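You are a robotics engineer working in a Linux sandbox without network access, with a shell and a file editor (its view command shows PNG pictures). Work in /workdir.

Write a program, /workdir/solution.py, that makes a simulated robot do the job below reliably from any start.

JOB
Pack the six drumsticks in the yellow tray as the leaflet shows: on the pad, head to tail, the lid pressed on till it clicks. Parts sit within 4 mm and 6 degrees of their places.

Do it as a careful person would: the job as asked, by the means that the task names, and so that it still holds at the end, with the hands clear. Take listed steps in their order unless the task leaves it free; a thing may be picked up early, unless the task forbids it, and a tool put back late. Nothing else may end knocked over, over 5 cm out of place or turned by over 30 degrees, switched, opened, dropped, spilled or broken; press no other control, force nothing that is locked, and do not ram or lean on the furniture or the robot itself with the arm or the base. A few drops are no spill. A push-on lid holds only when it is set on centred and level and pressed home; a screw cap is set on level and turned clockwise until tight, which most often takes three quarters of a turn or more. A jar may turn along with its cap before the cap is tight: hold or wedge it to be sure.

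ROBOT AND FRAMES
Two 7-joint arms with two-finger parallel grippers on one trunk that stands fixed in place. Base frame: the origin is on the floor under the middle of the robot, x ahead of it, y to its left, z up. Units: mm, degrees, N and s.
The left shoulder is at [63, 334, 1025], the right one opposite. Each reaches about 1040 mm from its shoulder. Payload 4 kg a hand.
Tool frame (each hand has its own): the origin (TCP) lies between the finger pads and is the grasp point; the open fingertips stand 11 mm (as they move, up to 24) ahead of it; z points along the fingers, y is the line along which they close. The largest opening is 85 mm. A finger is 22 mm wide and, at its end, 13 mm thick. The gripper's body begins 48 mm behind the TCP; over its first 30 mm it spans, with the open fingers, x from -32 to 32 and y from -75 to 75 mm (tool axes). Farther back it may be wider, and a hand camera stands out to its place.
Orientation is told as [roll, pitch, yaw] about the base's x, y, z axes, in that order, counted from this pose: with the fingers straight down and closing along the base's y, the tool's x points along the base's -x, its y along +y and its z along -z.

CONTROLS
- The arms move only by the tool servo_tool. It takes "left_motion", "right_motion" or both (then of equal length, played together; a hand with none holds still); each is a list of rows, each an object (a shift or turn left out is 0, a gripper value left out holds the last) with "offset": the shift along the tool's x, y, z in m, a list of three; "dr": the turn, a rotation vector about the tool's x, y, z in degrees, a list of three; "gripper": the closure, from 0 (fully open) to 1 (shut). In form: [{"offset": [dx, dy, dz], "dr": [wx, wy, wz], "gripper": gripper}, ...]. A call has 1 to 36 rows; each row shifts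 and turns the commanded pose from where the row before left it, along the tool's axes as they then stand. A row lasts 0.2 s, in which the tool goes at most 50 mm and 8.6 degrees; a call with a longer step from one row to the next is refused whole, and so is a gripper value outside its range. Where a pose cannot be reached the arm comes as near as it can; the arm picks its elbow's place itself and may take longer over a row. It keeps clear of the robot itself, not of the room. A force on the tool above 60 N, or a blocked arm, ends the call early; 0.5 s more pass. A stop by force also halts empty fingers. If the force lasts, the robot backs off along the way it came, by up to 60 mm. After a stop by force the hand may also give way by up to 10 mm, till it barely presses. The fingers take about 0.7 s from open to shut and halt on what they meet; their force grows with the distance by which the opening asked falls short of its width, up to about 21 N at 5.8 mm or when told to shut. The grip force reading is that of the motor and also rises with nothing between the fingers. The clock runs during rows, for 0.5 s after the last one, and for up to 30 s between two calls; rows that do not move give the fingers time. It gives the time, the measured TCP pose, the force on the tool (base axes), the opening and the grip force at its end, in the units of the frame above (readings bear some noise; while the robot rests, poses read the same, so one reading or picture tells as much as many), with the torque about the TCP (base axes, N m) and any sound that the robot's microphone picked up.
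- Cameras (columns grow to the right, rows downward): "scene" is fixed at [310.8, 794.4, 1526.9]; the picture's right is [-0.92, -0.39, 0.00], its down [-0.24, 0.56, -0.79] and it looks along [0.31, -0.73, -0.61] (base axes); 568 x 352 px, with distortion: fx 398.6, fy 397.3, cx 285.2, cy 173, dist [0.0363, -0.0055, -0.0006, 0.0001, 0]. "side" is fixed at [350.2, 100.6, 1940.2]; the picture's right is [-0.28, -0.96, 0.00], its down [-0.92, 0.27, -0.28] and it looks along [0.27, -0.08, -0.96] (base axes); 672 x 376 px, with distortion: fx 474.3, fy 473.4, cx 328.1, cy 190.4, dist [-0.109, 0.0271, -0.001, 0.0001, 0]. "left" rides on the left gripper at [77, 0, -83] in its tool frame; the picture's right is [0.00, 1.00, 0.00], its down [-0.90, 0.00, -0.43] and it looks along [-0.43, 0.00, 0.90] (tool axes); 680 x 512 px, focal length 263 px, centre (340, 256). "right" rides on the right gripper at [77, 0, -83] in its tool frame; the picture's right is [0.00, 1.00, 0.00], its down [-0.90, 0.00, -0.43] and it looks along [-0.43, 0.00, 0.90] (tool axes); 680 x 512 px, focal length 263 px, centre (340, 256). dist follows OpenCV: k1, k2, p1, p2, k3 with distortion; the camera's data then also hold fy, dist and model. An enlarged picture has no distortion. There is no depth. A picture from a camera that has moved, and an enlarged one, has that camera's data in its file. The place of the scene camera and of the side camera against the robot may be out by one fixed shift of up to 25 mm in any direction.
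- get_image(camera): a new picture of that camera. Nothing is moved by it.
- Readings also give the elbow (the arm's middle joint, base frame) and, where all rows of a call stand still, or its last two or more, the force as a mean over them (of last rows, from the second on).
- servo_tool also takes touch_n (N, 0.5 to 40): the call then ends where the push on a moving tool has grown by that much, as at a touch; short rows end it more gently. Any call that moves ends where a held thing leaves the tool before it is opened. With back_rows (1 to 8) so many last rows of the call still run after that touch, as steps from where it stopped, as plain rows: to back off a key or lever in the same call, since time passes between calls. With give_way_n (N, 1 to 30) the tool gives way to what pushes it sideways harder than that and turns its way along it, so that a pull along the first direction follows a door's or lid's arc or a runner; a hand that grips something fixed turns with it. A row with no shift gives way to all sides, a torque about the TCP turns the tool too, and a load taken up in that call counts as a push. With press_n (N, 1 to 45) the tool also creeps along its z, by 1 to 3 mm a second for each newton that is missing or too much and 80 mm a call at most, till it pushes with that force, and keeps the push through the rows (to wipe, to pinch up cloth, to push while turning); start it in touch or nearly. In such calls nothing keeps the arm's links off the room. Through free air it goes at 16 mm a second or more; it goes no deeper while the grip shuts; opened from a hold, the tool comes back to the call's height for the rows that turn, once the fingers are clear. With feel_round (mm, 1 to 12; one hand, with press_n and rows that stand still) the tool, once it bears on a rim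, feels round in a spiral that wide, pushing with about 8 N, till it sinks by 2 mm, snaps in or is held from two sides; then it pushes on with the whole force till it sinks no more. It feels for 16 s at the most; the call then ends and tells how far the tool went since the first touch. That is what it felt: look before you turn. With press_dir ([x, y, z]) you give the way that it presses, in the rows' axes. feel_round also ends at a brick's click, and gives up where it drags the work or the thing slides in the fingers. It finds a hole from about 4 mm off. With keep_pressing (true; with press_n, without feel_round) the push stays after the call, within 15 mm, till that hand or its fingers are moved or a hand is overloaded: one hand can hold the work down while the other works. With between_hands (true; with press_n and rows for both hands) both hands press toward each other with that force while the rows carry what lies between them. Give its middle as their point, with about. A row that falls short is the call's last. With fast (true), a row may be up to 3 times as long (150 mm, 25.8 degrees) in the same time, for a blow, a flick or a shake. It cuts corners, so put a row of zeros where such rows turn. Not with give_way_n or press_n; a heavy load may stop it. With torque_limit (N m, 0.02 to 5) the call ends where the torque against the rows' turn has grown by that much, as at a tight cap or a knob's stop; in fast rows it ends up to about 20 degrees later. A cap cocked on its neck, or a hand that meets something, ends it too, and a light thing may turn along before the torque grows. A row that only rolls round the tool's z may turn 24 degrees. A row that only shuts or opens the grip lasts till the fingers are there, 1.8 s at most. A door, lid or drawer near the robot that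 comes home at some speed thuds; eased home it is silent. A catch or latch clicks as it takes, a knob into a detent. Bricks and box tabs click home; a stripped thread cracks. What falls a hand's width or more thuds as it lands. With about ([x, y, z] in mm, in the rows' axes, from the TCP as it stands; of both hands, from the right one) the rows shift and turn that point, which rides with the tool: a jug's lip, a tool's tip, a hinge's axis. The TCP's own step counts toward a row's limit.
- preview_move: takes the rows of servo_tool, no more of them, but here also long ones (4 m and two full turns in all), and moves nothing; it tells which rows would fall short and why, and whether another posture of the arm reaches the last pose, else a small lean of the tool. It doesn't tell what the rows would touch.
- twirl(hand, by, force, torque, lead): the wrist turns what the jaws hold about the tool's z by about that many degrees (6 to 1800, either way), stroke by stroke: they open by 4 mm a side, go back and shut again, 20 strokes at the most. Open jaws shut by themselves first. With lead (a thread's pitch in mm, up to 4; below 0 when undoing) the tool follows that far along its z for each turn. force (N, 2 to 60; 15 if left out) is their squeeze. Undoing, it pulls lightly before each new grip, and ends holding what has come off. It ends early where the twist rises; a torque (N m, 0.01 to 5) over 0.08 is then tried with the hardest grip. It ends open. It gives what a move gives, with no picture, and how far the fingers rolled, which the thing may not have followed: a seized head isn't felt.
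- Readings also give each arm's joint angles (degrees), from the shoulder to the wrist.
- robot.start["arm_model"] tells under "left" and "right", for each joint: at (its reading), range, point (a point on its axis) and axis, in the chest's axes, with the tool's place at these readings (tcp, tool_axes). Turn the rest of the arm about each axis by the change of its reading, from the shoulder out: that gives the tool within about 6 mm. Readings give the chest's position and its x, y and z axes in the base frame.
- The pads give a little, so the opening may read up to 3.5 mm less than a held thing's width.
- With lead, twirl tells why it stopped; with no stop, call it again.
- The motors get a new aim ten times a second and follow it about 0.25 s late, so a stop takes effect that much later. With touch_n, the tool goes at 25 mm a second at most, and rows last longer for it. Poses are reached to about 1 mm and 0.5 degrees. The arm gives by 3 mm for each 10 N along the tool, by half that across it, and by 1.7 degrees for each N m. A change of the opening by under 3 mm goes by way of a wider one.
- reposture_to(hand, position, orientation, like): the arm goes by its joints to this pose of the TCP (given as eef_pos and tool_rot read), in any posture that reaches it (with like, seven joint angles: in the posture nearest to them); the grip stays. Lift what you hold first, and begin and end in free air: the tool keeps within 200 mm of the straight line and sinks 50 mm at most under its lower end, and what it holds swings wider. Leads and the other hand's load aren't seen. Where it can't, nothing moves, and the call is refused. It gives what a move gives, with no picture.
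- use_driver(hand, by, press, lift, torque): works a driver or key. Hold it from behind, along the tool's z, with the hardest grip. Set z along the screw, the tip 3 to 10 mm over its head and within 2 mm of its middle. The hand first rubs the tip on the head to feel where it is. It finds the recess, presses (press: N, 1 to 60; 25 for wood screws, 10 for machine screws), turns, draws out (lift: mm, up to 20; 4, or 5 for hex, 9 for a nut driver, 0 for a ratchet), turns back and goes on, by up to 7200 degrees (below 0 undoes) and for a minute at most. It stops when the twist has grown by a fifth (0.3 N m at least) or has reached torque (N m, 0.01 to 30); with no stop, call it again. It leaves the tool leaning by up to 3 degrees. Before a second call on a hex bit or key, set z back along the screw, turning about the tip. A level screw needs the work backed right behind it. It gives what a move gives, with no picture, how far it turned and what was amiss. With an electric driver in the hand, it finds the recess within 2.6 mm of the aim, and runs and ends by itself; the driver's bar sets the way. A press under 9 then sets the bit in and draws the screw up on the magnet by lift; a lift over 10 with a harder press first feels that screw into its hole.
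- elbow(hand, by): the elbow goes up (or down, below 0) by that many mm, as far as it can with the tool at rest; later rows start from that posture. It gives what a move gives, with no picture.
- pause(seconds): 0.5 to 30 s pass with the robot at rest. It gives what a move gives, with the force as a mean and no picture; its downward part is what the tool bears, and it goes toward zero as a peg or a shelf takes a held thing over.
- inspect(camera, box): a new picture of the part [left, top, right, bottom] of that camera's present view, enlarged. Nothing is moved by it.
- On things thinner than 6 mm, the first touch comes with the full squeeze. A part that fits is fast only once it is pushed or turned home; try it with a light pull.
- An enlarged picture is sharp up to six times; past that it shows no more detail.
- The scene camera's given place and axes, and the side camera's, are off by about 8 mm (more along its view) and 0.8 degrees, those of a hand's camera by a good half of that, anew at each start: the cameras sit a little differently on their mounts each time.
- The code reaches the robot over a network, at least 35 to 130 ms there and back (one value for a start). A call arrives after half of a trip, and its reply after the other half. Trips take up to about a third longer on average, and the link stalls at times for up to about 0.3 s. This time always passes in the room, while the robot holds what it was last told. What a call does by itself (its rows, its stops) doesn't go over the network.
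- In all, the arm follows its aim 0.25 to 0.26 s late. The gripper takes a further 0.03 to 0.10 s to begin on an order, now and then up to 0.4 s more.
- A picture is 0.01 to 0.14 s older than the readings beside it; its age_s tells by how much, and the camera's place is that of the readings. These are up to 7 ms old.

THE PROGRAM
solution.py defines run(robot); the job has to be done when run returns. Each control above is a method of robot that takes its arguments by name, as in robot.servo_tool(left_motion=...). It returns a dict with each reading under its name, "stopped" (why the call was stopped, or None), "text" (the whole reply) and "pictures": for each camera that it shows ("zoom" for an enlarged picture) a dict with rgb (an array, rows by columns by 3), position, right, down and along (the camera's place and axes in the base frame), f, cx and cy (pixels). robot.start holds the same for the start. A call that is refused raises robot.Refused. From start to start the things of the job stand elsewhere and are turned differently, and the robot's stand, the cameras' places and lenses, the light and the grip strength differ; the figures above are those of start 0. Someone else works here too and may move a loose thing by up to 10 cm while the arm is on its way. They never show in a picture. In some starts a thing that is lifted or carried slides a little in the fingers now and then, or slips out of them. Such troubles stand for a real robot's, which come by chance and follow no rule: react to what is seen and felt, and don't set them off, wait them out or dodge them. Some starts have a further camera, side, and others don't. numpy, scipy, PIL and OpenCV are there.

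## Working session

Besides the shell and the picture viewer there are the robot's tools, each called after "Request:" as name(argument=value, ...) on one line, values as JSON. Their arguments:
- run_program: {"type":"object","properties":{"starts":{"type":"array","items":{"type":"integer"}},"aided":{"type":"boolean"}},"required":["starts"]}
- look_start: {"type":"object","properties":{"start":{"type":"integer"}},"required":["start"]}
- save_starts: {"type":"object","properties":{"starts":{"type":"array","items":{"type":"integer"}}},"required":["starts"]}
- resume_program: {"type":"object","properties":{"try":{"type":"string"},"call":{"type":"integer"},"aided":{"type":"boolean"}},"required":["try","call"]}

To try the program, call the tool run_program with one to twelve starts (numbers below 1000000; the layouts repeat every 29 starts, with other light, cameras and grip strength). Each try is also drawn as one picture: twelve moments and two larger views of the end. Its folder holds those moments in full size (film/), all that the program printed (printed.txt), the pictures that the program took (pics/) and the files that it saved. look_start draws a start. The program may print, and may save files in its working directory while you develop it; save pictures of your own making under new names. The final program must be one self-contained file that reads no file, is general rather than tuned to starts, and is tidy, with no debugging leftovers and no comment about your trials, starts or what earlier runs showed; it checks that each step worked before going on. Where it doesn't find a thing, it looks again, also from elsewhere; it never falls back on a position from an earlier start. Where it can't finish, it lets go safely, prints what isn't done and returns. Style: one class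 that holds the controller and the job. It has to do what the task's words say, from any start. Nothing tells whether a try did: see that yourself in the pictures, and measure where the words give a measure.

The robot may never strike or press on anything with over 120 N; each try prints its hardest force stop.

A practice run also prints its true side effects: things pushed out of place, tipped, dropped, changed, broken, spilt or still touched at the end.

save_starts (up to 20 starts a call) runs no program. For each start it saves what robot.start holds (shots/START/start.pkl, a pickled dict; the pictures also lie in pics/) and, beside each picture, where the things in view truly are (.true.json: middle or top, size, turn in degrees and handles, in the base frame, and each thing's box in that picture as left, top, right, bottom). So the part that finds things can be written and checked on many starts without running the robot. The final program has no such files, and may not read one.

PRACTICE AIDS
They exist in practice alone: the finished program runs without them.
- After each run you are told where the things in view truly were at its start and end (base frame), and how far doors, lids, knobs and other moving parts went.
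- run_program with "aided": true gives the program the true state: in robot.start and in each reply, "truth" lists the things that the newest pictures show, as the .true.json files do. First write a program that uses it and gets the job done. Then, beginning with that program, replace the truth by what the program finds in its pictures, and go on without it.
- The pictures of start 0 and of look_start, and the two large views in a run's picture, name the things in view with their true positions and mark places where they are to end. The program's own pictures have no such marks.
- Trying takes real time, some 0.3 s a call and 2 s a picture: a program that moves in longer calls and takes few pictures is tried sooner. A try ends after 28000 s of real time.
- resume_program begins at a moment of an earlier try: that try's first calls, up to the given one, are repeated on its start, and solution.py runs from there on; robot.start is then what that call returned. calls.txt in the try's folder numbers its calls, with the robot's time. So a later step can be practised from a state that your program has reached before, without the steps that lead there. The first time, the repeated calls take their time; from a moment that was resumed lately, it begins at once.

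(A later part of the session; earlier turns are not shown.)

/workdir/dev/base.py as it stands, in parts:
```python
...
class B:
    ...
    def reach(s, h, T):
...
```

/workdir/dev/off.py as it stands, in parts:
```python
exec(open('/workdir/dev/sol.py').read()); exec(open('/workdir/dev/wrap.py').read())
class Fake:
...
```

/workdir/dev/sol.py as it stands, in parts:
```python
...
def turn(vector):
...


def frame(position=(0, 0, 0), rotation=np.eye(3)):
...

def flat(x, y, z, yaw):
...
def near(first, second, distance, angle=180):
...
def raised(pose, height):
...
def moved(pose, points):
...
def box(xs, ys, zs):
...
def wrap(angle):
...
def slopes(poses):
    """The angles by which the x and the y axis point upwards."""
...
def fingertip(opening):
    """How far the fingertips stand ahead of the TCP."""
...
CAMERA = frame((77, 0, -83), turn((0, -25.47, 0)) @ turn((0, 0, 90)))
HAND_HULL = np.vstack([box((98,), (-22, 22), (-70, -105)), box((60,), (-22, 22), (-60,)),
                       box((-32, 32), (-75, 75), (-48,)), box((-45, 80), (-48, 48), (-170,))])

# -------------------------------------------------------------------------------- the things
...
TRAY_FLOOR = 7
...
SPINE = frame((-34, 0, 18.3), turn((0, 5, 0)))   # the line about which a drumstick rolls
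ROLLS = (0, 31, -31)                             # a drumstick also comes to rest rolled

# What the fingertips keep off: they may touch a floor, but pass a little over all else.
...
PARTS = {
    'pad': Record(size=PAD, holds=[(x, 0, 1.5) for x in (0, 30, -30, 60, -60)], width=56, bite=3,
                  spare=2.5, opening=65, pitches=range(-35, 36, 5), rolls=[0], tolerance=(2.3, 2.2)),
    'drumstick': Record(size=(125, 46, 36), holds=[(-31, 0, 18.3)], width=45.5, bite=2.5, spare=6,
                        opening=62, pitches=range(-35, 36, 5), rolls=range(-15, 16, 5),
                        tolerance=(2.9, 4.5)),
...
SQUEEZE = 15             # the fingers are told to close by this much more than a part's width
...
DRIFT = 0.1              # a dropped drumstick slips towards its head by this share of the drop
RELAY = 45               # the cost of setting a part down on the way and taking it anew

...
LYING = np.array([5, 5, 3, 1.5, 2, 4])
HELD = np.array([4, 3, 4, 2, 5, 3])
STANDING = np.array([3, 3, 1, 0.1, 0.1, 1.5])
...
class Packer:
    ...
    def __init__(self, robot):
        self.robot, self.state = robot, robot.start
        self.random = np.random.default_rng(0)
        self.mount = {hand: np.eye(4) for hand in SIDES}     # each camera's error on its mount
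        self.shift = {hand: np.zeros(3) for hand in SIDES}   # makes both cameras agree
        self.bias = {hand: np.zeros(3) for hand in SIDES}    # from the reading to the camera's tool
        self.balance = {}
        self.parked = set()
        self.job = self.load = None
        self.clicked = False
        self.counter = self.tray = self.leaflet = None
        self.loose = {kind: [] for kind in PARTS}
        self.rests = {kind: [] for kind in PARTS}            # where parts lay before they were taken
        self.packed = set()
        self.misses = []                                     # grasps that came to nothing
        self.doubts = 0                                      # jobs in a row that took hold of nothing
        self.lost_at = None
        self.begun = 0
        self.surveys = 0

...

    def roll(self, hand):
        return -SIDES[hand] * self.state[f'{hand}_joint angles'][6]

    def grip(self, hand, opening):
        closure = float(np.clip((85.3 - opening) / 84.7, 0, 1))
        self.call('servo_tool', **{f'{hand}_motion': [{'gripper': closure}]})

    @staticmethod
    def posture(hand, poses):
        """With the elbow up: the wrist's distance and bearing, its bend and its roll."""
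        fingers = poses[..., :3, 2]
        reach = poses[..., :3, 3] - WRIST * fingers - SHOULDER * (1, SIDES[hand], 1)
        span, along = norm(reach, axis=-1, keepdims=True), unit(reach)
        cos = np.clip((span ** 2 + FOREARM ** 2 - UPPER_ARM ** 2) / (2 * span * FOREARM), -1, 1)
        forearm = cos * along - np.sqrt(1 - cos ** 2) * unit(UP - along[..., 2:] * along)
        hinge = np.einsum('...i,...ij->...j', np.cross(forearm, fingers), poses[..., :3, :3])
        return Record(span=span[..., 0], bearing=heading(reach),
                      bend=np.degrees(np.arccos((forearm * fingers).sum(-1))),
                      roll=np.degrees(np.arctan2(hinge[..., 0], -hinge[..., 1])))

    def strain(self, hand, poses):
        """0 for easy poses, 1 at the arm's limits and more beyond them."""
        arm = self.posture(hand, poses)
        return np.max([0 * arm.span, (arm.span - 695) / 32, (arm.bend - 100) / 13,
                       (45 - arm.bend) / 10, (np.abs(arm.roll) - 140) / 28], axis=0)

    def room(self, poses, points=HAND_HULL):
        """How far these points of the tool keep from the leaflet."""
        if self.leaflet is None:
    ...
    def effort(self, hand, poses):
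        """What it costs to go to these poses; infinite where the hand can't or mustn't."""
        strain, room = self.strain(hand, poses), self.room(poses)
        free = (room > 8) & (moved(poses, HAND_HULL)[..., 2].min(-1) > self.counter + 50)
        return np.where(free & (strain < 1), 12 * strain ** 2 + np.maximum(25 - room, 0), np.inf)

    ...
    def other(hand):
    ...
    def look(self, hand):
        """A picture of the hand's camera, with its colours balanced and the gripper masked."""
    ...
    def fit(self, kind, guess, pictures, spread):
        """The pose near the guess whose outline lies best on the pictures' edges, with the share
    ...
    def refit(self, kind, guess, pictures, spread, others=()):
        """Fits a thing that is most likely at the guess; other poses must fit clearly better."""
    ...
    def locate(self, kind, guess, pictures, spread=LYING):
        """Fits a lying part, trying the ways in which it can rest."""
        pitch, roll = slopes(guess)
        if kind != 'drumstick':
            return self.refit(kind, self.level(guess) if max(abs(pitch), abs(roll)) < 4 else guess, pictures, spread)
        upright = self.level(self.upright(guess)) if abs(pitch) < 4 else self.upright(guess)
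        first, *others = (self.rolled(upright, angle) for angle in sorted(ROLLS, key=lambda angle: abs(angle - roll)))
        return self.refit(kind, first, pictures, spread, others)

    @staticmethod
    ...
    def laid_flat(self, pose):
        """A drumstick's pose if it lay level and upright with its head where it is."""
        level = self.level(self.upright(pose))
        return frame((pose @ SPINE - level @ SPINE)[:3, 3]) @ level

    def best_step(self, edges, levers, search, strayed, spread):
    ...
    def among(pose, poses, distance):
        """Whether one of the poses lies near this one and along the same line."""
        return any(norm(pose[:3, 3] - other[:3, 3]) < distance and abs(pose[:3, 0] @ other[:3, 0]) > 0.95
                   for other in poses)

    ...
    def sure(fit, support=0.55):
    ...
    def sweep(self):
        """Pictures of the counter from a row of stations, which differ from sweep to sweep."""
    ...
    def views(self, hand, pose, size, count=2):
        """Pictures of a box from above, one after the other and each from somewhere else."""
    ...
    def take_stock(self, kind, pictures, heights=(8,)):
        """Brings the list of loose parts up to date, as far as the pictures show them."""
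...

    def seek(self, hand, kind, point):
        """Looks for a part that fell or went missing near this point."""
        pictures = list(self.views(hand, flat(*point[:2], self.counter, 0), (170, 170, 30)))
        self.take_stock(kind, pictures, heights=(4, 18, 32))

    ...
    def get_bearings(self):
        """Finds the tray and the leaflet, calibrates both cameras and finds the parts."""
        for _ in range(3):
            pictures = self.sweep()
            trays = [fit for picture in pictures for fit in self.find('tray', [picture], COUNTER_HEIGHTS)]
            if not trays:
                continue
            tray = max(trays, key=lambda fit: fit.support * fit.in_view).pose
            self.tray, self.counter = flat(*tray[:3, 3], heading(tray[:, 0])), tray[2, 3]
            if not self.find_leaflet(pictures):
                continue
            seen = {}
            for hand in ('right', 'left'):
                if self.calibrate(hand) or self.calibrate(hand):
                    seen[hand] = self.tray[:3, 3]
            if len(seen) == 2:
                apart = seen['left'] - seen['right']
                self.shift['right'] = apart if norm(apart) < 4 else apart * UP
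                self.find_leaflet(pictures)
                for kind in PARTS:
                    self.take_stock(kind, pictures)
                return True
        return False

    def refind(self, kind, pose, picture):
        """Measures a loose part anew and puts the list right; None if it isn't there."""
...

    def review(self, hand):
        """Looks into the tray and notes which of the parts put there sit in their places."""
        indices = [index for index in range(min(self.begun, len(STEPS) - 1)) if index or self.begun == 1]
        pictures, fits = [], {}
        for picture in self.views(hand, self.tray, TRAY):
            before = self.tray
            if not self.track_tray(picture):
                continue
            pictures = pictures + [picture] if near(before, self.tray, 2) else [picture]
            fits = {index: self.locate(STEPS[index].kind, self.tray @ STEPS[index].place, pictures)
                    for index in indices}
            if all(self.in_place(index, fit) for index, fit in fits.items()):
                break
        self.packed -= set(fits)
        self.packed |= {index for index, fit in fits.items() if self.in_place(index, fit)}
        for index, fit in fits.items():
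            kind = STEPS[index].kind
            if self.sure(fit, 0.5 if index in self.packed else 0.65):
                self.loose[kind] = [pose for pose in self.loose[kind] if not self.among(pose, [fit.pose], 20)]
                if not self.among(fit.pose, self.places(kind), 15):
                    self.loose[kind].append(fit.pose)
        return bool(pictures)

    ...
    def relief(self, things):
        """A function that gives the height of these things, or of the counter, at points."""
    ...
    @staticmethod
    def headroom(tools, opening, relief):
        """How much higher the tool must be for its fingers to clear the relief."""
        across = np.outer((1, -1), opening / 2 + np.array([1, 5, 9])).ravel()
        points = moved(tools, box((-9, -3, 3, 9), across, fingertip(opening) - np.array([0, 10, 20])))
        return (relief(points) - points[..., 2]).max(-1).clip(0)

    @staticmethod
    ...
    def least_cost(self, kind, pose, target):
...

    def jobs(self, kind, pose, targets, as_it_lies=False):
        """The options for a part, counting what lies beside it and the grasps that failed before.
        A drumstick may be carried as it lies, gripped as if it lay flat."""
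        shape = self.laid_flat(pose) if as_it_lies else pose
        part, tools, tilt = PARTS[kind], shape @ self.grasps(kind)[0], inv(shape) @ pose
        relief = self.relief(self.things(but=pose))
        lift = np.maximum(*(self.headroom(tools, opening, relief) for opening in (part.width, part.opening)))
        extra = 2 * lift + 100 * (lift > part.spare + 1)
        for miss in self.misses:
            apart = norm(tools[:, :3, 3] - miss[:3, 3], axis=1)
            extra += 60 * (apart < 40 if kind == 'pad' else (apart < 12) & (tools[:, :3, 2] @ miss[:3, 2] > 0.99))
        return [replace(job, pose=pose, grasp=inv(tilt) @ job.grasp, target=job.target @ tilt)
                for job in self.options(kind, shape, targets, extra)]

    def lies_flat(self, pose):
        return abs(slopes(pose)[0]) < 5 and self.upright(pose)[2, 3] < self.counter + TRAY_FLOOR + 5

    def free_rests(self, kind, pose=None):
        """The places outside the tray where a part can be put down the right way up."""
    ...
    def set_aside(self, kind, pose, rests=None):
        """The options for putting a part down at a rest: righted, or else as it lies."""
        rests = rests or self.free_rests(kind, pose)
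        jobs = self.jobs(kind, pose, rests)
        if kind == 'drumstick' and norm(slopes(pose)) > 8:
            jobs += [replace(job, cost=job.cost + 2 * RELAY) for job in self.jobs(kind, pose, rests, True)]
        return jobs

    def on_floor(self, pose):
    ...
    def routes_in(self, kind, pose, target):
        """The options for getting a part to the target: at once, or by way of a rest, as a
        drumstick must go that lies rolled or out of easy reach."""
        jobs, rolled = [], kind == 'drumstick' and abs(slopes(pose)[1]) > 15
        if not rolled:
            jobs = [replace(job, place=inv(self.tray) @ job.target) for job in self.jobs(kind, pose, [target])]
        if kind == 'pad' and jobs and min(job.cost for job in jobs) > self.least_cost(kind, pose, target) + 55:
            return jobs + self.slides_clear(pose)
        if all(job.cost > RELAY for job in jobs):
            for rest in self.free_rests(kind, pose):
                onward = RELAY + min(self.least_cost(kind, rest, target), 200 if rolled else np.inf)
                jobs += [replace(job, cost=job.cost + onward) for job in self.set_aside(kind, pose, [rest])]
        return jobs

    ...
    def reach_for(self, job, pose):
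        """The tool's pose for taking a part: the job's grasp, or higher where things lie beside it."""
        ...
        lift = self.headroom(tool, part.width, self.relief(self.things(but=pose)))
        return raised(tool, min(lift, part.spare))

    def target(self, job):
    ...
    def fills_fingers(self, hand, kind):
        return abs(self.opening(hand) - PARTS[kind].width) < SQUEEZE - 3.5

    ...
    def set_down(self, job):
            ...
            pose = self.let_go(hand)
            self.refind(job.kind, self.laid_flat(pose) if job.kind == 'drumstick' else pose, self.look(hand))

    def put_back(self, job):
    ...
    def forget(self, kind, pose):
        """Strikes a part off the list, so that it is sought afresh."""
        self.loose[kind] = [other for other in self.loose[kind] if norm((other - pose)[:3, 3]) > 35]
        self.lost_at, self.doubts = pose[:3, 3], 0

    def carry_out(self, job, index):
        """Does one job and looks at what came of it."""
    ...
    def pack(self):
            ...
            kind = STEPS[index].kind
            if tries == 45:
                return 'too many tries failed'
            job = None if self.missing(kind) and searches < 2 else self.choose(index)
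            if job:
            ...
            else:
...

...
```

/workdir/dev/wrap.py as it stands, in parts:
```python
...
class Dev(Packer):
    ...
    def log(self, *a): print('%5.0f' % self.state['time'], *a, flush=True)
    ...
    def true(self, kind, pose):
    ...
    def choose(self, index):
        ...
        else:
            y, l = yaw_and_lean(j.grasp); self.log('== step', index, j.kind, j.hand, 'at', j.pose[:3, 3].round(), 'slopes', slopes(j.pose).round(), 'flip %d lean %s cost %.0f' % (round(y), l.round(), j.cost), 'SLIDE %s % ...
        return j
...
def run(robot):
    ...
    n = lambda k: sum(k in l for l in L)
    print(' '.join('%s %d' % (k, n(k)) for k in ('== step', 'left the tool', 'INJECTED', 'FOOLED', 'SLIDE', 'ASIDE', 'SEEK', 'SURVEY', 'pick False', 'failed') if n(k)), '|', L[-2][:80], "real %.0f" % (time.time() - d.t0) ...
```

```bash
cd /workdir && cp dev/sol.py dev/sol_v3.py && python - <<'E'
s=open('dev/sol.py').read()
def rep(a,b,n=1):
    global s
    assert s.count(a)==n,(s.count(a),a)
    s=s.replace(a,b)
rep('''HAND_HULL = np.vstack([box((98,), (-22, 22), (-70, -105)), box((60,), (-22, 22), (-60,)),
                       box((-32, 32), (-75, 75), (-48,)), box((-45, 80), (-48, 48), (-170,))])
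''','''CAMERA_HULL = np.vstack([box((98,), (-22, 22), (-70, -105)), box((60,), (-22, 22), (-60,))])
HAND_HULL = np.vstack([CAMERA_HULL, box((-32, 32), (-75, 75), (-48,)), box((-45, 80), (-48, 48), (-170,))])
''')
rep("(moved(poses, HAND_HULL)[..., 2].min(-1) > self.counter + 50)","(moved(poses, CAMERA_HULL)[..., 2].min(-1) > self.counter + 50)")
rep('''ROLLS = (0, 31, -31)                             # a drumstick also comes to rest rolled
''','''ROLLS = (0, 31, -31, 69, -69, 111, -111, 147, -147, 180)   # the angles at which it comes to rest
''')
rep("opening=62, pitches=range(-35, 36, 5), rolls=range(-15, 16, 5),","opening=62, pitches=range(-35, 36, 5), rolls=range(-30, 31, 5),")
rep('''RELAY = 45 ''','''RIGHTING = 60            # one move rolls a drumstick back by up to this angle
RELAY = 45 ''')
rep('''        self.packed = set()
''','''        self.examined = []                                   # poses of drumsticks whose roll is certain
        self.packed = set()
''')
rep('''        pitch, roll = slopes(guess)
        if kind != 'drumstick':
            return self.refit(kind, self.level(guess) if max(abs(pitch), abs(roll)) < 4 else guess, pictures, spread)
        upright = self.level(self.upright(guess)) if abs(pitch) < 4 else self.upright(guess)
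        first, *others = (self.rolled(upright, angle) for angle in sorted(ROLLS, key=lambda angle: abs(angle - roll)))
        return self.refit(kind, first, pictures, spread, others)
''','''        base = self.upright(guess) if kind == 'drumstick' else guess
        if np.abs(slopes(base)).max() < 4:
            base = self.level(base)
        if kind != 'drumstick':
            return self.refit(kind, base, pictures, spread)
        angles = sorted(ROLLS, key=lambda angle: abs(wrap(angle - self.twist(guess))))
        first, *others = (self.rolled(base, angle) for angle in angles[:3])
        return self.refit(kind, first, pictures, spread, others)
''')
rep('''    @staticmethod
    def rolled(pose, angle):
        return pose @ SPINE @ frame(rotation=turn((angle, 0, 0))) @ inv(SPINE)

    def upright(self, pose):
        return self.rolled(pose, -slopes(pose)[1])
''','''    @staticmethod
    def twist(pose):
        """The angle by which a drumstick lies rolled."""
        return np.degrees(np.arctan2(*(pose @ SPINE)[2, 1:3]))

    def rolled(self, pose, angle):
        """A drumstick's pose if it lay rolled by this angle. It lies higher on its narrow side."""
        now = self.twist(pose)
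        rise = 5 * (np.sin(np.radians(angle)) ** 2 - np.sin(np.radians(now)) ** 2)
        return raised(pose @ SPINE @ frame(rotation=turn((angle - now, 0, 0))) @ inv(SPINE), rise)

    def upright(self, pose):
        return self.rolled(pose, 0)
''')
rep('''        level = self.level(self.upright(pose))
        return frame((pose @ SPINE - level @ SPINE)[:3, 3]) @ level
''','''        upright = self.upright(pose)
        level = self.level(upright)
        return frame((upright @ SPINE - level @ SPINE)[:3, 3]) @ level
''')
rep('''        return any(norm(pose[:3, 3] - other[:3, 3]) < distance and abs(pose[:3, 0] @ other[:3, 0]) > 0.95
''','''        return any(norm((pose - other) @ (0, 0, 15, 1)) < distance and abs(pose[:, 0] @ other[:, 0]) > 0.95
''')
rep('''                    self.take_stock(kind, pictures)
                return True
''','''                    self.take_stock(kind, pictures)
                self.examined = [self.upright(pose) for pose in self.loose['drumstick']]
                return True
''')
rep('''    def review(self, hand):
''','''    def examine(self, hand, pose):
        """A drumstick's pose. One that has moved is viewed from both sides to tell its roll."""
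        if not any(near(pose, other, 8, 12) for other in self.examined):
            sides = (self.laid_flat(pose) @ frame((0, y, 0)) for y in (120, 0, -120))
            pictures = [picture for side in sides for picture in self.views(hand, side, (150, 290, 36), 1)]
            fits = (self.fit('drumstick', self.rolled(pose, angle), pictures, ROLLED) for angle in ROLLS)
            best = max(fits, key=lambda fit: fit.support)
            pose = best.pose if self.sure(best) else pose
            self.examined.append(pose)
        return pose

    def review(self, hand):
''')
rep('''HELD = np''','''ROLLED = np.array([3, 3, 2, 1, 1.5, 3])
HELD = np''')
rep('''    def headroom(tools, opening, relief):
        """How much higher the tool must be for its fingers to clear the relief."""
        across = np.outer((1, -1), opening / 2 + np.array([1, 5, 9])).ravel()
        points = moved(tools, box((-9, -3, 3, 9), across, fingertip(opening) - np.array([0, 10, 20])))
        return (relief(points) - points[..., 2]).max(-1).clip(0)
''','''    def headroom(tools, opening, relief, sweep=0):
        """How much higher the tool must be for its fingers to clear the relief, also if each
        closes by a further sweep."""
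        finger = np.vstack([box((-9, -3, 3, 9), np.arange(1 - sweep, 10, 4), (0, -10, -20)), (0, 38, -50)])
        finger += (0, opening / 2, fingertip(opening))
        points = moved(tools, np.vstack([finger, finger * (1, -1, 1)]))
        return (relief(points) - points[..., 2]).max(-1).clip(0)

    def wall_room(self, kind, tools):
        """How much higher the tool must be for its fingers not to pinch the tray's wall."""
        return self.headroom(tools, PARTS[kind].width, self.relief([('tray', self.tray)]), sweep=8)
''')
rep('''    def jobs(self, kind, pose, targets, as_it_lies=False):
        """The options for a part, counting what lies beside it and the grasps that failed before.
        A drumstick may be carried as it lies, gripped as if it lay flat."""
        shape = self.laid_flat(pose) if as_it_lies else pose
''','''    def jobs(self, kind, pose, targets, shape=None):
        """The options for a part, counting what lies beside it and the grasps that failed before.
        With a shape, the part is handled as if that were its pose, and keeps its tilt against it."""
        shape = pose if shape is None else shape
''')
rep('''        extra = 2 * lift + 100 * (lift > part.spare + 1)
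''','''        extra = 2 * lift + 100 * (lift > part.spare + 1)
        extra[self.wall_room(kind, tools) > part.spare + 3] = np.inf
''')
rep('''        return abs(slopes(pose)[0]) < 5 and self.upright(pose)[2, 3] < self.counter + TRAY_FLOOR + 5
''','''        upright = self.upright(pose)
        return abs(slopes(upright)[0]) < 5 and upright[2, 3] < self.counter + TRAY_FLOOR + 5
''')
rep('''        """The options for putting a part down at a rest: righted, or else as it lies."""
        rests = rests or self.free_rests(kind, pose)
        jobs = self.jobs(kind, pose, rests)
        if kind == 'drumstick' and norm(slopes(pose)) > 8:
            jobs += [replace(job, cost=job.cost + 2 * RELAY) for job in self.jobs(kind, pose, rests, True)]
        return jobs
''','''        """The options for putting a part down at a rest: righted as far as may be, or as it lies."""
        rests = rests or self.free_rests(kind, pose)
        if kind != 'drumstick' or pose[2, 2] > 0.99:
            return self.jobs(kind, pose, rests)
        back = np.clip(self.twist(pose), -RIGHTING, RIGHTING)
        return (self.jobs(kind, pose, rests, self.rolled(pose, back))
                + [replace(job, cost=job.cost + max(4 * abs(back) - 30, 90))
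                   for job in self.jobs(kind, pose, rests, self.laid_flat(pose))])
''')
rep('''        drumstick must go that lies rolled or out of easy reach."""
        jobs, rolled = [], kind == 'drumstick' and abs(slopes(pose)[1]) > 15
        if not rolled:
            jobs = [replace(job, place=inv(self.tray) @ job.target) for job in self.jobs(kind, pose, [target])]
        if kind == 'pad' and jobs and min(job.cost for job in jobs) > self.least_cost(kind, pose, target) + 55:
''','''        drumstick must go that lies rolled or out of easy reach or must be gripped aslant."""
        rolled = kind == 'drumstick' and abs(self.twist(pose)) > 15
        jobs = [replace(job, place=inv(self.tray) @ job.target) for job in self.jobs(kind, pose, [target])
                if not rolled and abs(slopes(job.grasp)[1]) < 17]
        cost = min([job.cost for job in jobs], default=np.inf)
        if kind == 'pad' and cost > self.least_cost(kind, pose, target) + 55:
''')
rep('''        if all(job.cost > RELAY for job in jobs):
''','''        if cost > RELAY:
''')
rep('''        return raised(tool, min(lift, part.spare))
''','''        return raised(tool, min(max(lift, self.wall_room(job.kind, tool)), part.spare))
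''')
rep("< SQUEEZE - 3.5","< SQUEEZE - 2.5")
rep('''            self.refind(job.kind, self.laid_flat(pose) if job.kind == 'drumstick' else pose, self.look(hand))
''','''            if job.kind == 'drumstick':
                pose = self.rolled(self.laid_flat(pose), self.twist(pose))
            self.refind(job.kind, pose, self.look(hand))
''')
rep('''[other for other in self.loose[kind] if norm((other - pose)[:3, 3]) > 35]''','''[other for other in self.loose[kind] if not self.among(other, [pose], 30)]''')
rep('''            job = None if self.missing''','''            self.loose['drumstick'] = [self.examine(hand, pose) for pose in self.loose['drumstick']]
            job = None if self.missing''')
rep("tries == 45","tries == 60")
open('dev/sol.py','w').write(s)
E
cat dev/t18.py; cat dev/e4.py
```

```text
import json,glob,sys
exec(open('off.py').read())
def things(s):
    best={}
    for f in glob.glob('/workdir/shots/%d/pics/*.true.json'%s):
        j=json.load(open(f)); j=j if isinstance(j,list) else j.get('things',j)
        for t in j: best[t['name'],tuple(t['centre'])]=t
    return list(best.values())
for s in map(int,sys.argv[1:]) if sys.argv[1:] else range(29):
    T=things(s); P=Packer(Fake()); P.counter=840.; P.rehearse=lambda j:True; P.park=lambda h:None
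    get=lambda k:[tpose(t) for t in T if t['name']==NAMES[k]]
    P.tray=get('tray')[0]
    for k in PARTS: P.loose[k]=get(k)
    L=[t for t in T if 'leaflet' in t['name']]
    foot=L[0]['centre'][0]-100 if L else 830 if s in (2,13,16,20,26,28,8) else 780
    P.leaflet=frame((foot,0,840),turn((0,-59.6,0)))
    out=[]; i=0; t0=time.time(); minx=999
    while i<8 and len(out)<14:
        j=P.choose(i)
        if j is None: out.append('NONE'); break
        P.loose[j.kind]=[p for p in P.loose[j.kind] if p is not j.pose]; P.note_rest(j.kind,j.pose)
        over=raised(j.pose@j.grasp,LIFT); way=P.route(j.hand,over,P.posture(j.hand,over).roll,raised(j.target@j.grasp,LIFT),Record(kind=j.kind,held=inv(j.grasp)))
        x=way[:,0,3].min(); y,l=yaw_and_lean(j.grasp)
        out.append('%s%s%s%d,%d%s'%(j.hand[0],'*' if j.place is None else '','f' if abs(y)>90 else '',round(l[1]),round(l[0]),'(x%d)'%x if x<min(520,over[0,3]-5) else ''))
        if j.place is None: P.loose[j.kind].append(j.target)
        else: P.packed.add(i); i+=1
        P.parked={P.other(j.hand)}
    print(s,'foot',foot,len(get('drumstick')),*out,'%.0fs'%(time.time()-t0),flush=True)

KIND = 'pad'; TRIALS = 7
class Exp(Dev):
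    trial = 0; dropped = False; n = 0
    def where(self):
        T = {t['name']: t for t in self.robot.last.get('truth') or []}
        return ' '.join('%s %s' % (k[:4], np.round(T[k]['centre']).astype(int).tolist() + [int(T[k]['yaw']), int(T[k]['tilt'])]) for k in ('white soaker pad', 'blue parts tray', 'yellow meat tray') if k in T)
    def choose(self, index):
        if index > 0: self.log('RESULT packed after', self.n); raise SystemError('done')
        self.n += self.dropped
        if self.n > 9: self.log('RESULT gave up', self.where()); raise SystemError('gave up')
        if self.n == 1: self.log('RESULT fell', self.where())
        return super().choose(index)
    def deliver(self, job):
        if self.dropped and self.holding(job.hand):
            self.log('RESULT held again after', self.n); self.dropped = False; self.n = 0; self.trial += 1
            if self.trial < TRIALS:
                self.misses = []; self.set_down(replace(job, target=self.rests['pad'][0], place=None)); return False
        if self.trial < TRIALS and self.holding(job.hand):
            hand = job.hand; poses = self.route(hand, self.tool(hand), self.roll(hand), self.over(hand, self.aim(job)), self.load)
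            n = min(len(poses), max(2, int(round(len(poses) * self.dice.uniform(0.15, 0.55 + 0.09 * self.trial)))))
            rows = self.rows(self.tool(hand), poses)[:n]; rows[n - 2]['gripper'] = 0.15
            self.call('servo_tool', **{hand + '_motion': rows}); self.log('  INJECTED slip', n, 'of', len(poses))
            self.grip(hand, 41); self.dropped = True
        return super().deliver(job)
Dev = Exp
```

```bash
cd /workdir && python - <<'E'
s=open('dev/wrap.py').read()
s=s.replace("    def seek(self, hand","""    def examine(self, hand, pose):
        self.sups = []; self.spying = True; out = super().examine(hand, pose); self.spying = False
        if self.sups:
            self.true('drumstick', out); o = sorted(self.sups, key=lambda x: -x[0])
            self.log('  EXAMINE #%d' % (len(self.meta) - 1), 'was %d' % self.twist(pose), 'true', getattr(self, 'tilt', '?'), 'views', self.nviews, *['%d:%.0f' % (a, 100 * v) for v, a in o[:4]])
        return out
    spying = False
    def fit(self, kind, guess, pictures, spread):
        f = super().fit(kind, guess, pictures, spread)
        if self.spying: self.sups.append((f.support, round(self.twist(guess)))); self.nviews = len(pictures)
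        return f
    def seek(self, hand""",1)
s=s.replace("'slopes', slopes(j.pose).round(),","'slopes', np.round([slopes(j.pose)[0], self.twist(j.pose)]),")
s=s.replace("'pick False', 'failed')","'pick False', 'failed', 'EXAMINE')")
open('dev/wrap.py','w').write(s)
E
cat > dev/e5.py <<'E'

class Exp(Dev):
    def get_bearings(self):
        ok = super().get_bearings(); hand = 'right'
        for count in (1, 2, 3, 3):
            sign = self.dice.choice((-1, 1))
            todo = [p for p in self.loose['drumstick'] if abs(self.twist(p)) < 10 and self.least_cost('drumstick', p, p) < 25]
            if not todo: break
            pose = todo[self.dice.integers(len(todo))]; rest = self.laid_flat(pose)
            for _ in range(count):
                job = self.best(self.jobs('drumstick', pose, [rest], self.rolled(pose, -60 * sign)))
                if job is None: self.log('MISROLL no job'); break
                self.log('MISROLL from %d' % self.twist(pose), 'to %d' % self.twist(job.target), job.hand); hand = job.hand
                self.carry_out(job, 1)
                self.loose['drumstick'] = [self.examine(hand, p) for p in self.loose['drumstick']]
                pose = min(self.loose['drumstick'], key=lambda p: norm((p - rest)[:2, 3]))
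                rest = self.laid_flat(pose); rest[:2, 3] = job.pose[:2, 3] * 0 + self.laid_flat(job.pose)[:2, 3]
        self.log('PREPARED', *['%d' % self.twist(p) for p in self.loose['drumstick']])
        return ok
Dev = Exp
E
cd dev && timeout 550 python t18.py 0 3 5 8 11 19 24 25 26 27 && cd .. && cat dev/sol.py dev/wrap.py dev/e5.py > solution.py
```

```text
0 foot 780 6 lf0,0 rf0,0 rf0,0 rf0,0 r0,0 r5,0 r10,0 lf0,0 2s
3 foot 780 6 l0,0 r15,0 r10,0 r5,0 rf0,0 rf0,0 rf0,0 l0,0 2s
5 foot 780 6 l0,0 r0,0 r10,0 rf0,0 rf0,0 rf0,0 rf0,0 l0,0 2s
8 foot 830 6 l0,0 rf0,0 r0,0 r-5,-5 rf0,0 r15,0 lf-25,5 lf5,2 2s
11 foot 780 6 lf0,0 r0,0 rf0,0 r0,-5 rf0,0 r10,0 l-10,0 lf0,0 2s
19 foot 780 6 lf0,0 rf0,0 r0,0 rf-5,-5 rf0,0 r15,0 l-5,5 lf0,0 2s
24 foot 780 6 l0,0 r-5,0 rf0,0 rf0,0 l-5,0 r10,0 r10,0 l0,0 2s
25 foot 780 6 l0,0 r0,0 rf0,0 l0,-5 rf0,0 r5,5 lf-20,0 l0,0 2s
26 foot 830 6 l0,0 l30,5 l0,0 r25,0 l-10,0 rf-15,0 rf-10,0 l0,4 3s
27 foot 780 6 lf0,0 r0,0(x514) rf0,0 r-5,0 rf0,0 r10,0 lf-20,0 lf0,0 2s
```

Request:
run_program(starts=[11,19,24,25,26,27], aided=true)

```text
start 11: the program ran to its end; ended at 877 s after 556 calls; force stops 0; side effects: none; picture: runs/021_start11/film.png
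truly, at the start (base frame, mm): yellow meat tray middle [622.0, 31.0, 855.0], turned 1.0 degrees; white soaker pad middle [557.0, 375.0, 859.0], turned -90.0 degrees; chicken drumstick middle [576.0, -157.0, 862.0], turned 7.0 degrees; chicken drumstick middle [574.0, -245.0, 862.0], turned -12.0 degrees; chicken drumstick middle [578.0, -332.0, 862.0], turned 176.0 degrees; chicken drumstick middle [710.0, -159.0, 862.0], turned -174.0 degrees; chicken drumstick middle [708.0, -247.0, 862.0], turned 9.0 degrees; chicken drumstick middle [623.0, -440.0, 858.0], turned -8.0 degrees; clear pack lid middle [692.0, 375.0, 867.0], turned -90.0 degrees; steel chicken tray middle [642.0, -245.0, 846.0], turned -90.0 degrees; blue parts tray middle [642.0, 375.0, 849.0], turned -90.0 degrees
truly, at the end (base frame, mm): yellow meat tray middle [619.0, 36.0, 855.0], turned 0.0 degrees; white soaker pad middle [618.0, 34.0, 845.0], turned -180.0 degrees; chicken drumstick middle [673.0, 35.0, 865.0], turned 90.0 degrees; chicken drumstick middle [528.0, 33.0, 865.0], turned 91.0 degrees; chicken drumstick middle [637.0, 38.0, 865.0], turned -89.0 degrees; chicken drumstick middle [601.0, 35.0, 865.0], turned 90.0 degrees; chicken drumstick middle [564.0, 38.0, 865.0], turned -89.0 degrees; chicken drumstick middle [708.0, 38.0, 865.0], turned -89.0 degrees; clear pack lid middle [619.0, 36.0, 887.0], turned 1.0 degrees; blue parts tray middle [642.0, 375.0, 849.0], turned -90.0 degrees; steel chicken tray middle [642.0, -245.0, 846.0], turned -90.0 degrees
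== step 12 ASIDE 4 SEEK 1 pick False 3 EXAMINE 9 | Six drumsticks are packed on the pad and the lid has clicked. real 1405

start 19: the program ran to its end; ended at 1099 s after 677 calls; force stops 0; side effects: none; picture: runs/021_start19/film.png
truly, at the start (base frame, mm): yellow meat tray middle [632.0, 32.0, 855.0], turned 2.0 degrees; white soaker pad middle [557.0, 325.0, 859.0], turned -90.0 degrees; chicken drumstick middle [530.0, -110.0, 858.0], turned 176.0 degrees; chicken drumstick middle [545.0, -226.0, 862.0], turned -110.0 degrees; chicken drumstick middle [604.0, -517.0, 858.0], turned -19.0 degrees; chicken drumstick middle [710.0, -209.0, 862.0], turned -174.0 degrees; chicken drumstick middle [708.0, -297.0, 862.0], turned 9.0 degrees; chicken drumstick middle [709.0, -384.0, 862.0], turned -6.0 degrees; clear pack lid middle [692.0, 325.0, 867.0], turned -90.0 degrees; steel chicken tray middle [642.0, -295.0, 846.0], turned -90.0 degrees
truly, at the end (base frame, mm): yellow meat tray middle [628.0, 24.0, 855.0], turned 5.0 degrees; white soaker pad middle [628.0, 24.0, 845.0], turned -174.0 degrees; chicken drumstick middle [645.0, 28.0, 865.0], turned -85.0 degrees; chicken drumstick middle [683.0, 26.0, 865.0], turned 95.0 degrees; chicken drumstick middle [538.0, 14.0, 865.0], turned 95.0 degrees; chicken drumstick middle [716.0, 34.0, 865.0], turned -85.0 degrees; chicken drumstick middle [574.0, 21.0, 865.0], turned -85.0 degrees; chicken drumstick middle [610.0, 19.0, 865.0], turned 95.0 degrees; clear pack lid middle [628.0, 24.0, 887.0], turned 5.0 degrees; blue parts tray middle [642.0, 325.0, 849.0], turned -90.0 degrees; steel chicken tray middle [642.0, -294.0, 846.0], turned -90.0 degrees
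truly, parts that move: spray bottle trigger turns from 0 (shut) to 20 (open) degrees: -0 at the start, -0 to -0 on the way, -0 at the end
== step 18 ASIDE 8 SEEK 4 pick False 5 failed 1 EXAMINE 17 | Six drumsticks are packed on the pad and the lid has clicked. real 1806

start 24: the program ran to its end; ended at 886 s after 564 calls; force stops 0; side effects: none; picture: runs/021_start24/film.png
truly, at the start (base frame, mm): yellow meat tray middle [639.0, 57.0, 855.0], turned -70.0 degrees; white soaker pad middle [557.0, 375.0, 859.0], turned -90.0 degrees; chicken drumstick middle [576.0, -157.0, 862.0], turned 7.0 degrees; chicken drumstick middle [574.0, -245.0, 862.0], turned -12.0 degrees; chicken drumstick middle [578.0, -332.0, 862.0], turned 176.0 degrees; chicken drumstick middle [710.0, -159.0, 862.0], turned -174.0 degrees; chicken drumstick middle [708.0, -247.0, 862.0], turned 9.0 degrees; chicken drumstick middle [610.0, -482.0, 858.0], turned -35.0 degrees; clear pack lid middle [692.0, 375.0, 867.0], turned -90.0 degrees; steel chicken tray middle [642.0, -245.0, 846.0], turned -90.0 degrees; blue parts tray middle [642.0, 375.0, 849.0], turned -90.0 degrees
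truly, at the end (base frame, mm): yellow meat tray middle [638.0, 61.0, 855.0], turned -70.0 degrees; white soaker pad middle [638.0, 62.0, 845.0], turned -70.0 degrees; chicken drumstick middle [622.0, 114.0, 865.0], turned -161.0 degrees; chicken drumstick middle [645.0, 46.0, 865.0], turned -163.0 degrees; chicken drumstick middle [654.0, 10.0, 865.0], turned 20.0 degrees; chicken drumstick middle [669.0, -26.0, 865.0], turned -159.0 degrees; chicken drumstick middle [605.0, 146.0, 865.0], turned 21.0 degrees; chicken drumstick middle [631.0, 79.0, 865.0], turned 19.0 degrees; clear pack lid middle [638.0, 61.0, 887.0], turned 110.0 degrees; blue parts tray middle [642.0, 375.0, 849.0], turned -90.0 degrees; steel chicken tray middle [642.0, -245.0, 846.0], turned -90.0 degrees
truly, parts that move: bucket handle turns from 93 (shut) to -93 (open) degrees: 93 at the start, 93 to 93 on the way, 93 at the end
== step 14 ASIDE 6 SEEK 1 pick False 4 EXAMINE 12 | Six drumsticks are packed on the pad and the lid has clicked. real 1481

start 25: the program ran to its end; ended at 866 s after 569 calls; force stops 0; side effects: none; picture: runs/021_start25/film.png
truly, at the start (base frame, mm): yellow meat tray middle [621.0, 82.0, 855.0], turned 23.0 degrees; white soaker pad middle [557.0, 375.0, 859.0], turned -90.0 degrees; chicken drumstick middle [576.0, -157.0, 862.0], turned 7.0 degrees; chicken drumstick middle [574.0, -245.0, 862.0], turned -12.0 degrees; chicken drumstick middle [578.0, -332.0, 862.0], turned 176.0 degrees; chicken drumstick middle [710.0, -159.0, 862.0], turned -174.0 degrees; chicken drumstick middle [708.0, -247.0, 862.0], turned 9.0 degrees; chicken drumstick middle [709.0, -334.0, 862.0], turned -6.0 degrees; clear pack lid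 middle [692.0, 375.0, 867.0], turned -90.0 degrees; steel chicken tray middle [642.0, -245.0, 846.0], turned -90.0 degrees; blue parts tray middle [642.0, 375.0, 849.0], turned -90.0 degrees
truly, at the end (base frame, mm): yellow meat tray middle [620.0, 87.0, 855.0], turned 23.0 degrees; white soaker pad middle [621.0, 86.0, 845.0], turned -157.0 degrees; chicken drumstick middle [703.0, 123.0, 865.0], turned -67.0 degrees; chicken drumstick middle [605.0, 76.0, 865.0], turned 114.0 degrees; chicken drumstick middle [536.0, 49.0, 865.0], turned 113.0 degrees; chicken drumstick middle [637.0, 95.0, 865.0], turned -68.0 degrees; chicken drumstick middle [570.0, 66.0, 865.0], turned -67.0 degrees; chicken drumstick middle [672.0, 106.0, 865.0], turned 112.0 degrees; clear pack lid middle [620.0, 87.0, 887.0], turned 23.0 degrees; blue parts tray middle [642.0, 375.0, 849.0], turned -90.0 degrees; steel chicken tray middle [642.0, -245.0, 846.0], turned -90.0 degrees
== step 14 ASIDE 5 SEEK 1 pick False 4 EXAMINE 10 | Six drumsticks are packed on the pad and the lid has clicked. real 1475

start 26: the program ran to its end; ended at 1120 s after 684 calls; force stops 0; side effects: none; picture: runs/021_start26/film.png
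truly, at the start (base frame, mm): yellow meat tray middle [667.0, 170.0, 855.0], turned 152.0 degrees; white soaker pad middle [607.0, 475.0, 859.0], turned -90.0 degrees; chicken drumstick middle [626.0, -57.0, 862.0], turned 7.0 degrees; chicken drumstick middle [624.0, -145.0, 862.0], turned -12.0 degrees; chicken drumstick middle [628.0, -232.0, 862.0], turned 176.0 degrees; chicken drumstick middle [760.0, -59.0, 862.0], turned -174.0 degrees; chicken drumstick middle [758.0, -147.0, 862.0], turned 9.0 degrees; chicken drumstick middle [759.0, -234.0, 862.0], turned -6.0 degrees; clear pack lid middle [742.0, 475.0, 867.0], turned -90.0 degrees
truly, at the end (base frame, mm): yellow meat tray middle [669.0, 169.0, 855.0], turned 151.0 degrees; white soaker pad middle [668.0, 169.0, 845.0], turned -29.0 degrees; chicken drumstick middle [685.0, 163.0, 865.0], turned -120.0 degrees; chicken drumstick middle [622.0, 198.0, 865.0], turned -120.0 degrees; chicken drumstick middle [750.0, 127.0, 865.0], turned -117.0 degrees; chicken drumstick middle [588.0, 212.0, 865.0], turned 61.0 degrees; chicken drumstick middle [652.0, 178.0, 865.0], turned 61.0 degrees; chicken drumstick middle [715.0, 142.0, 865.0], turned 61.0 degrees; clear pack lid middle [669.0, 169.0, 887.0], turned 151.0 degrees; blue parts tray middle [692.0, 475.0, 849.0], turned -90.0 degrees
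truly, parts that move: spray bottle trigger turns from 0 (shut) to 20 (open) degrees: -0 at the start, -0 to -0 on the way, -0 at the end
== step 20 ASIDE 10 SEEK 5 SURVEY 1 pick False 10 EXAMINE 15 | Six drumsticks are packed on the pad and the lid has clicked. real 1850

start 27: the program ran to its end; ended at 785 s after 528 calls; force stops 0; side effects: none; picture: runs/021_start27/film.png
truly, at the start (base frame, mm): yellow meat tray middle [608.0, 53.0, 855.0], turned -4.0 degrees; white soaker pad middle [552.0, 344.0, 859.0], turned -91.0 degrees; chicken drumstick middle [576.0, -207.0, 862.0], turned 7.0 degrees; chicken drumstick middle [574.0, -295.0, 862.0], turned -12.0 degrees; chicken drumstick middle [591.0, -512.0, 858.0], turned -144.0 degrees; chicken drumstick middle [710.0, -209.0, 862.0], turned -174.0 degrees; chicken drumstick middle [708.0, -297.0, 862.0], turned 9.0 degrees; chicken drumstick middle [709.0, -384.0, 862.0], turned -6.0 degrees; clear pack lid middle [687.0, 342.0, 867.0], turned -91.0 degrees; steel chicken tray middle [642.0, -295.0, 846.0], turned -90.0 degrees
truly, at the end (base frame, mm): yellow meat tray middle [609.0, 52.0, 855.0], turned -4.0 degrees; white soaker pad middle [609.0, 52.0, 845.0], turned 175.0 degrees; chicken drumstick middle [554.0, 59.0, 865.0], turned -94.0 degrees; chicken drumstick middle [626.0, 53.0, 865.0], turned -94.0 degrees; chicken drumstick middle [590.0, 51.0, 865.0], turned 86.0 degrees; chicken drumstick middle [700.0, 48.0, 865.0], turned -95.0 degrees; chicken drumstick middle [663.0, 46.0, 865.0], turned 86.0 degrees; chicken drumstick middle [517.0, 58.0, 865.0], turned 86.0 degrees; clear pack lid middle [609.0, 52.0, 887.0], turned 176.0 degrees; blue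 parts tray middle [637.0, 343.0, 849.0], turned -91.0 degrees; steel chicken tray middle [642.0, -295.0, 846.0], turned -90.0 degrees
truly, parts that move: spray bottle trigger turns from 0 (shut) to 20 (open) degrees: -0 at the start, -0 to -0 on the way, -0 at the end
== step 15 left the tool 4 ASIDE 3 SEEK 2 pick False 4 failed 4 EXAMINE 14 | Six drumsticks are packed on the pad and the lid has clicked. real 1363
```

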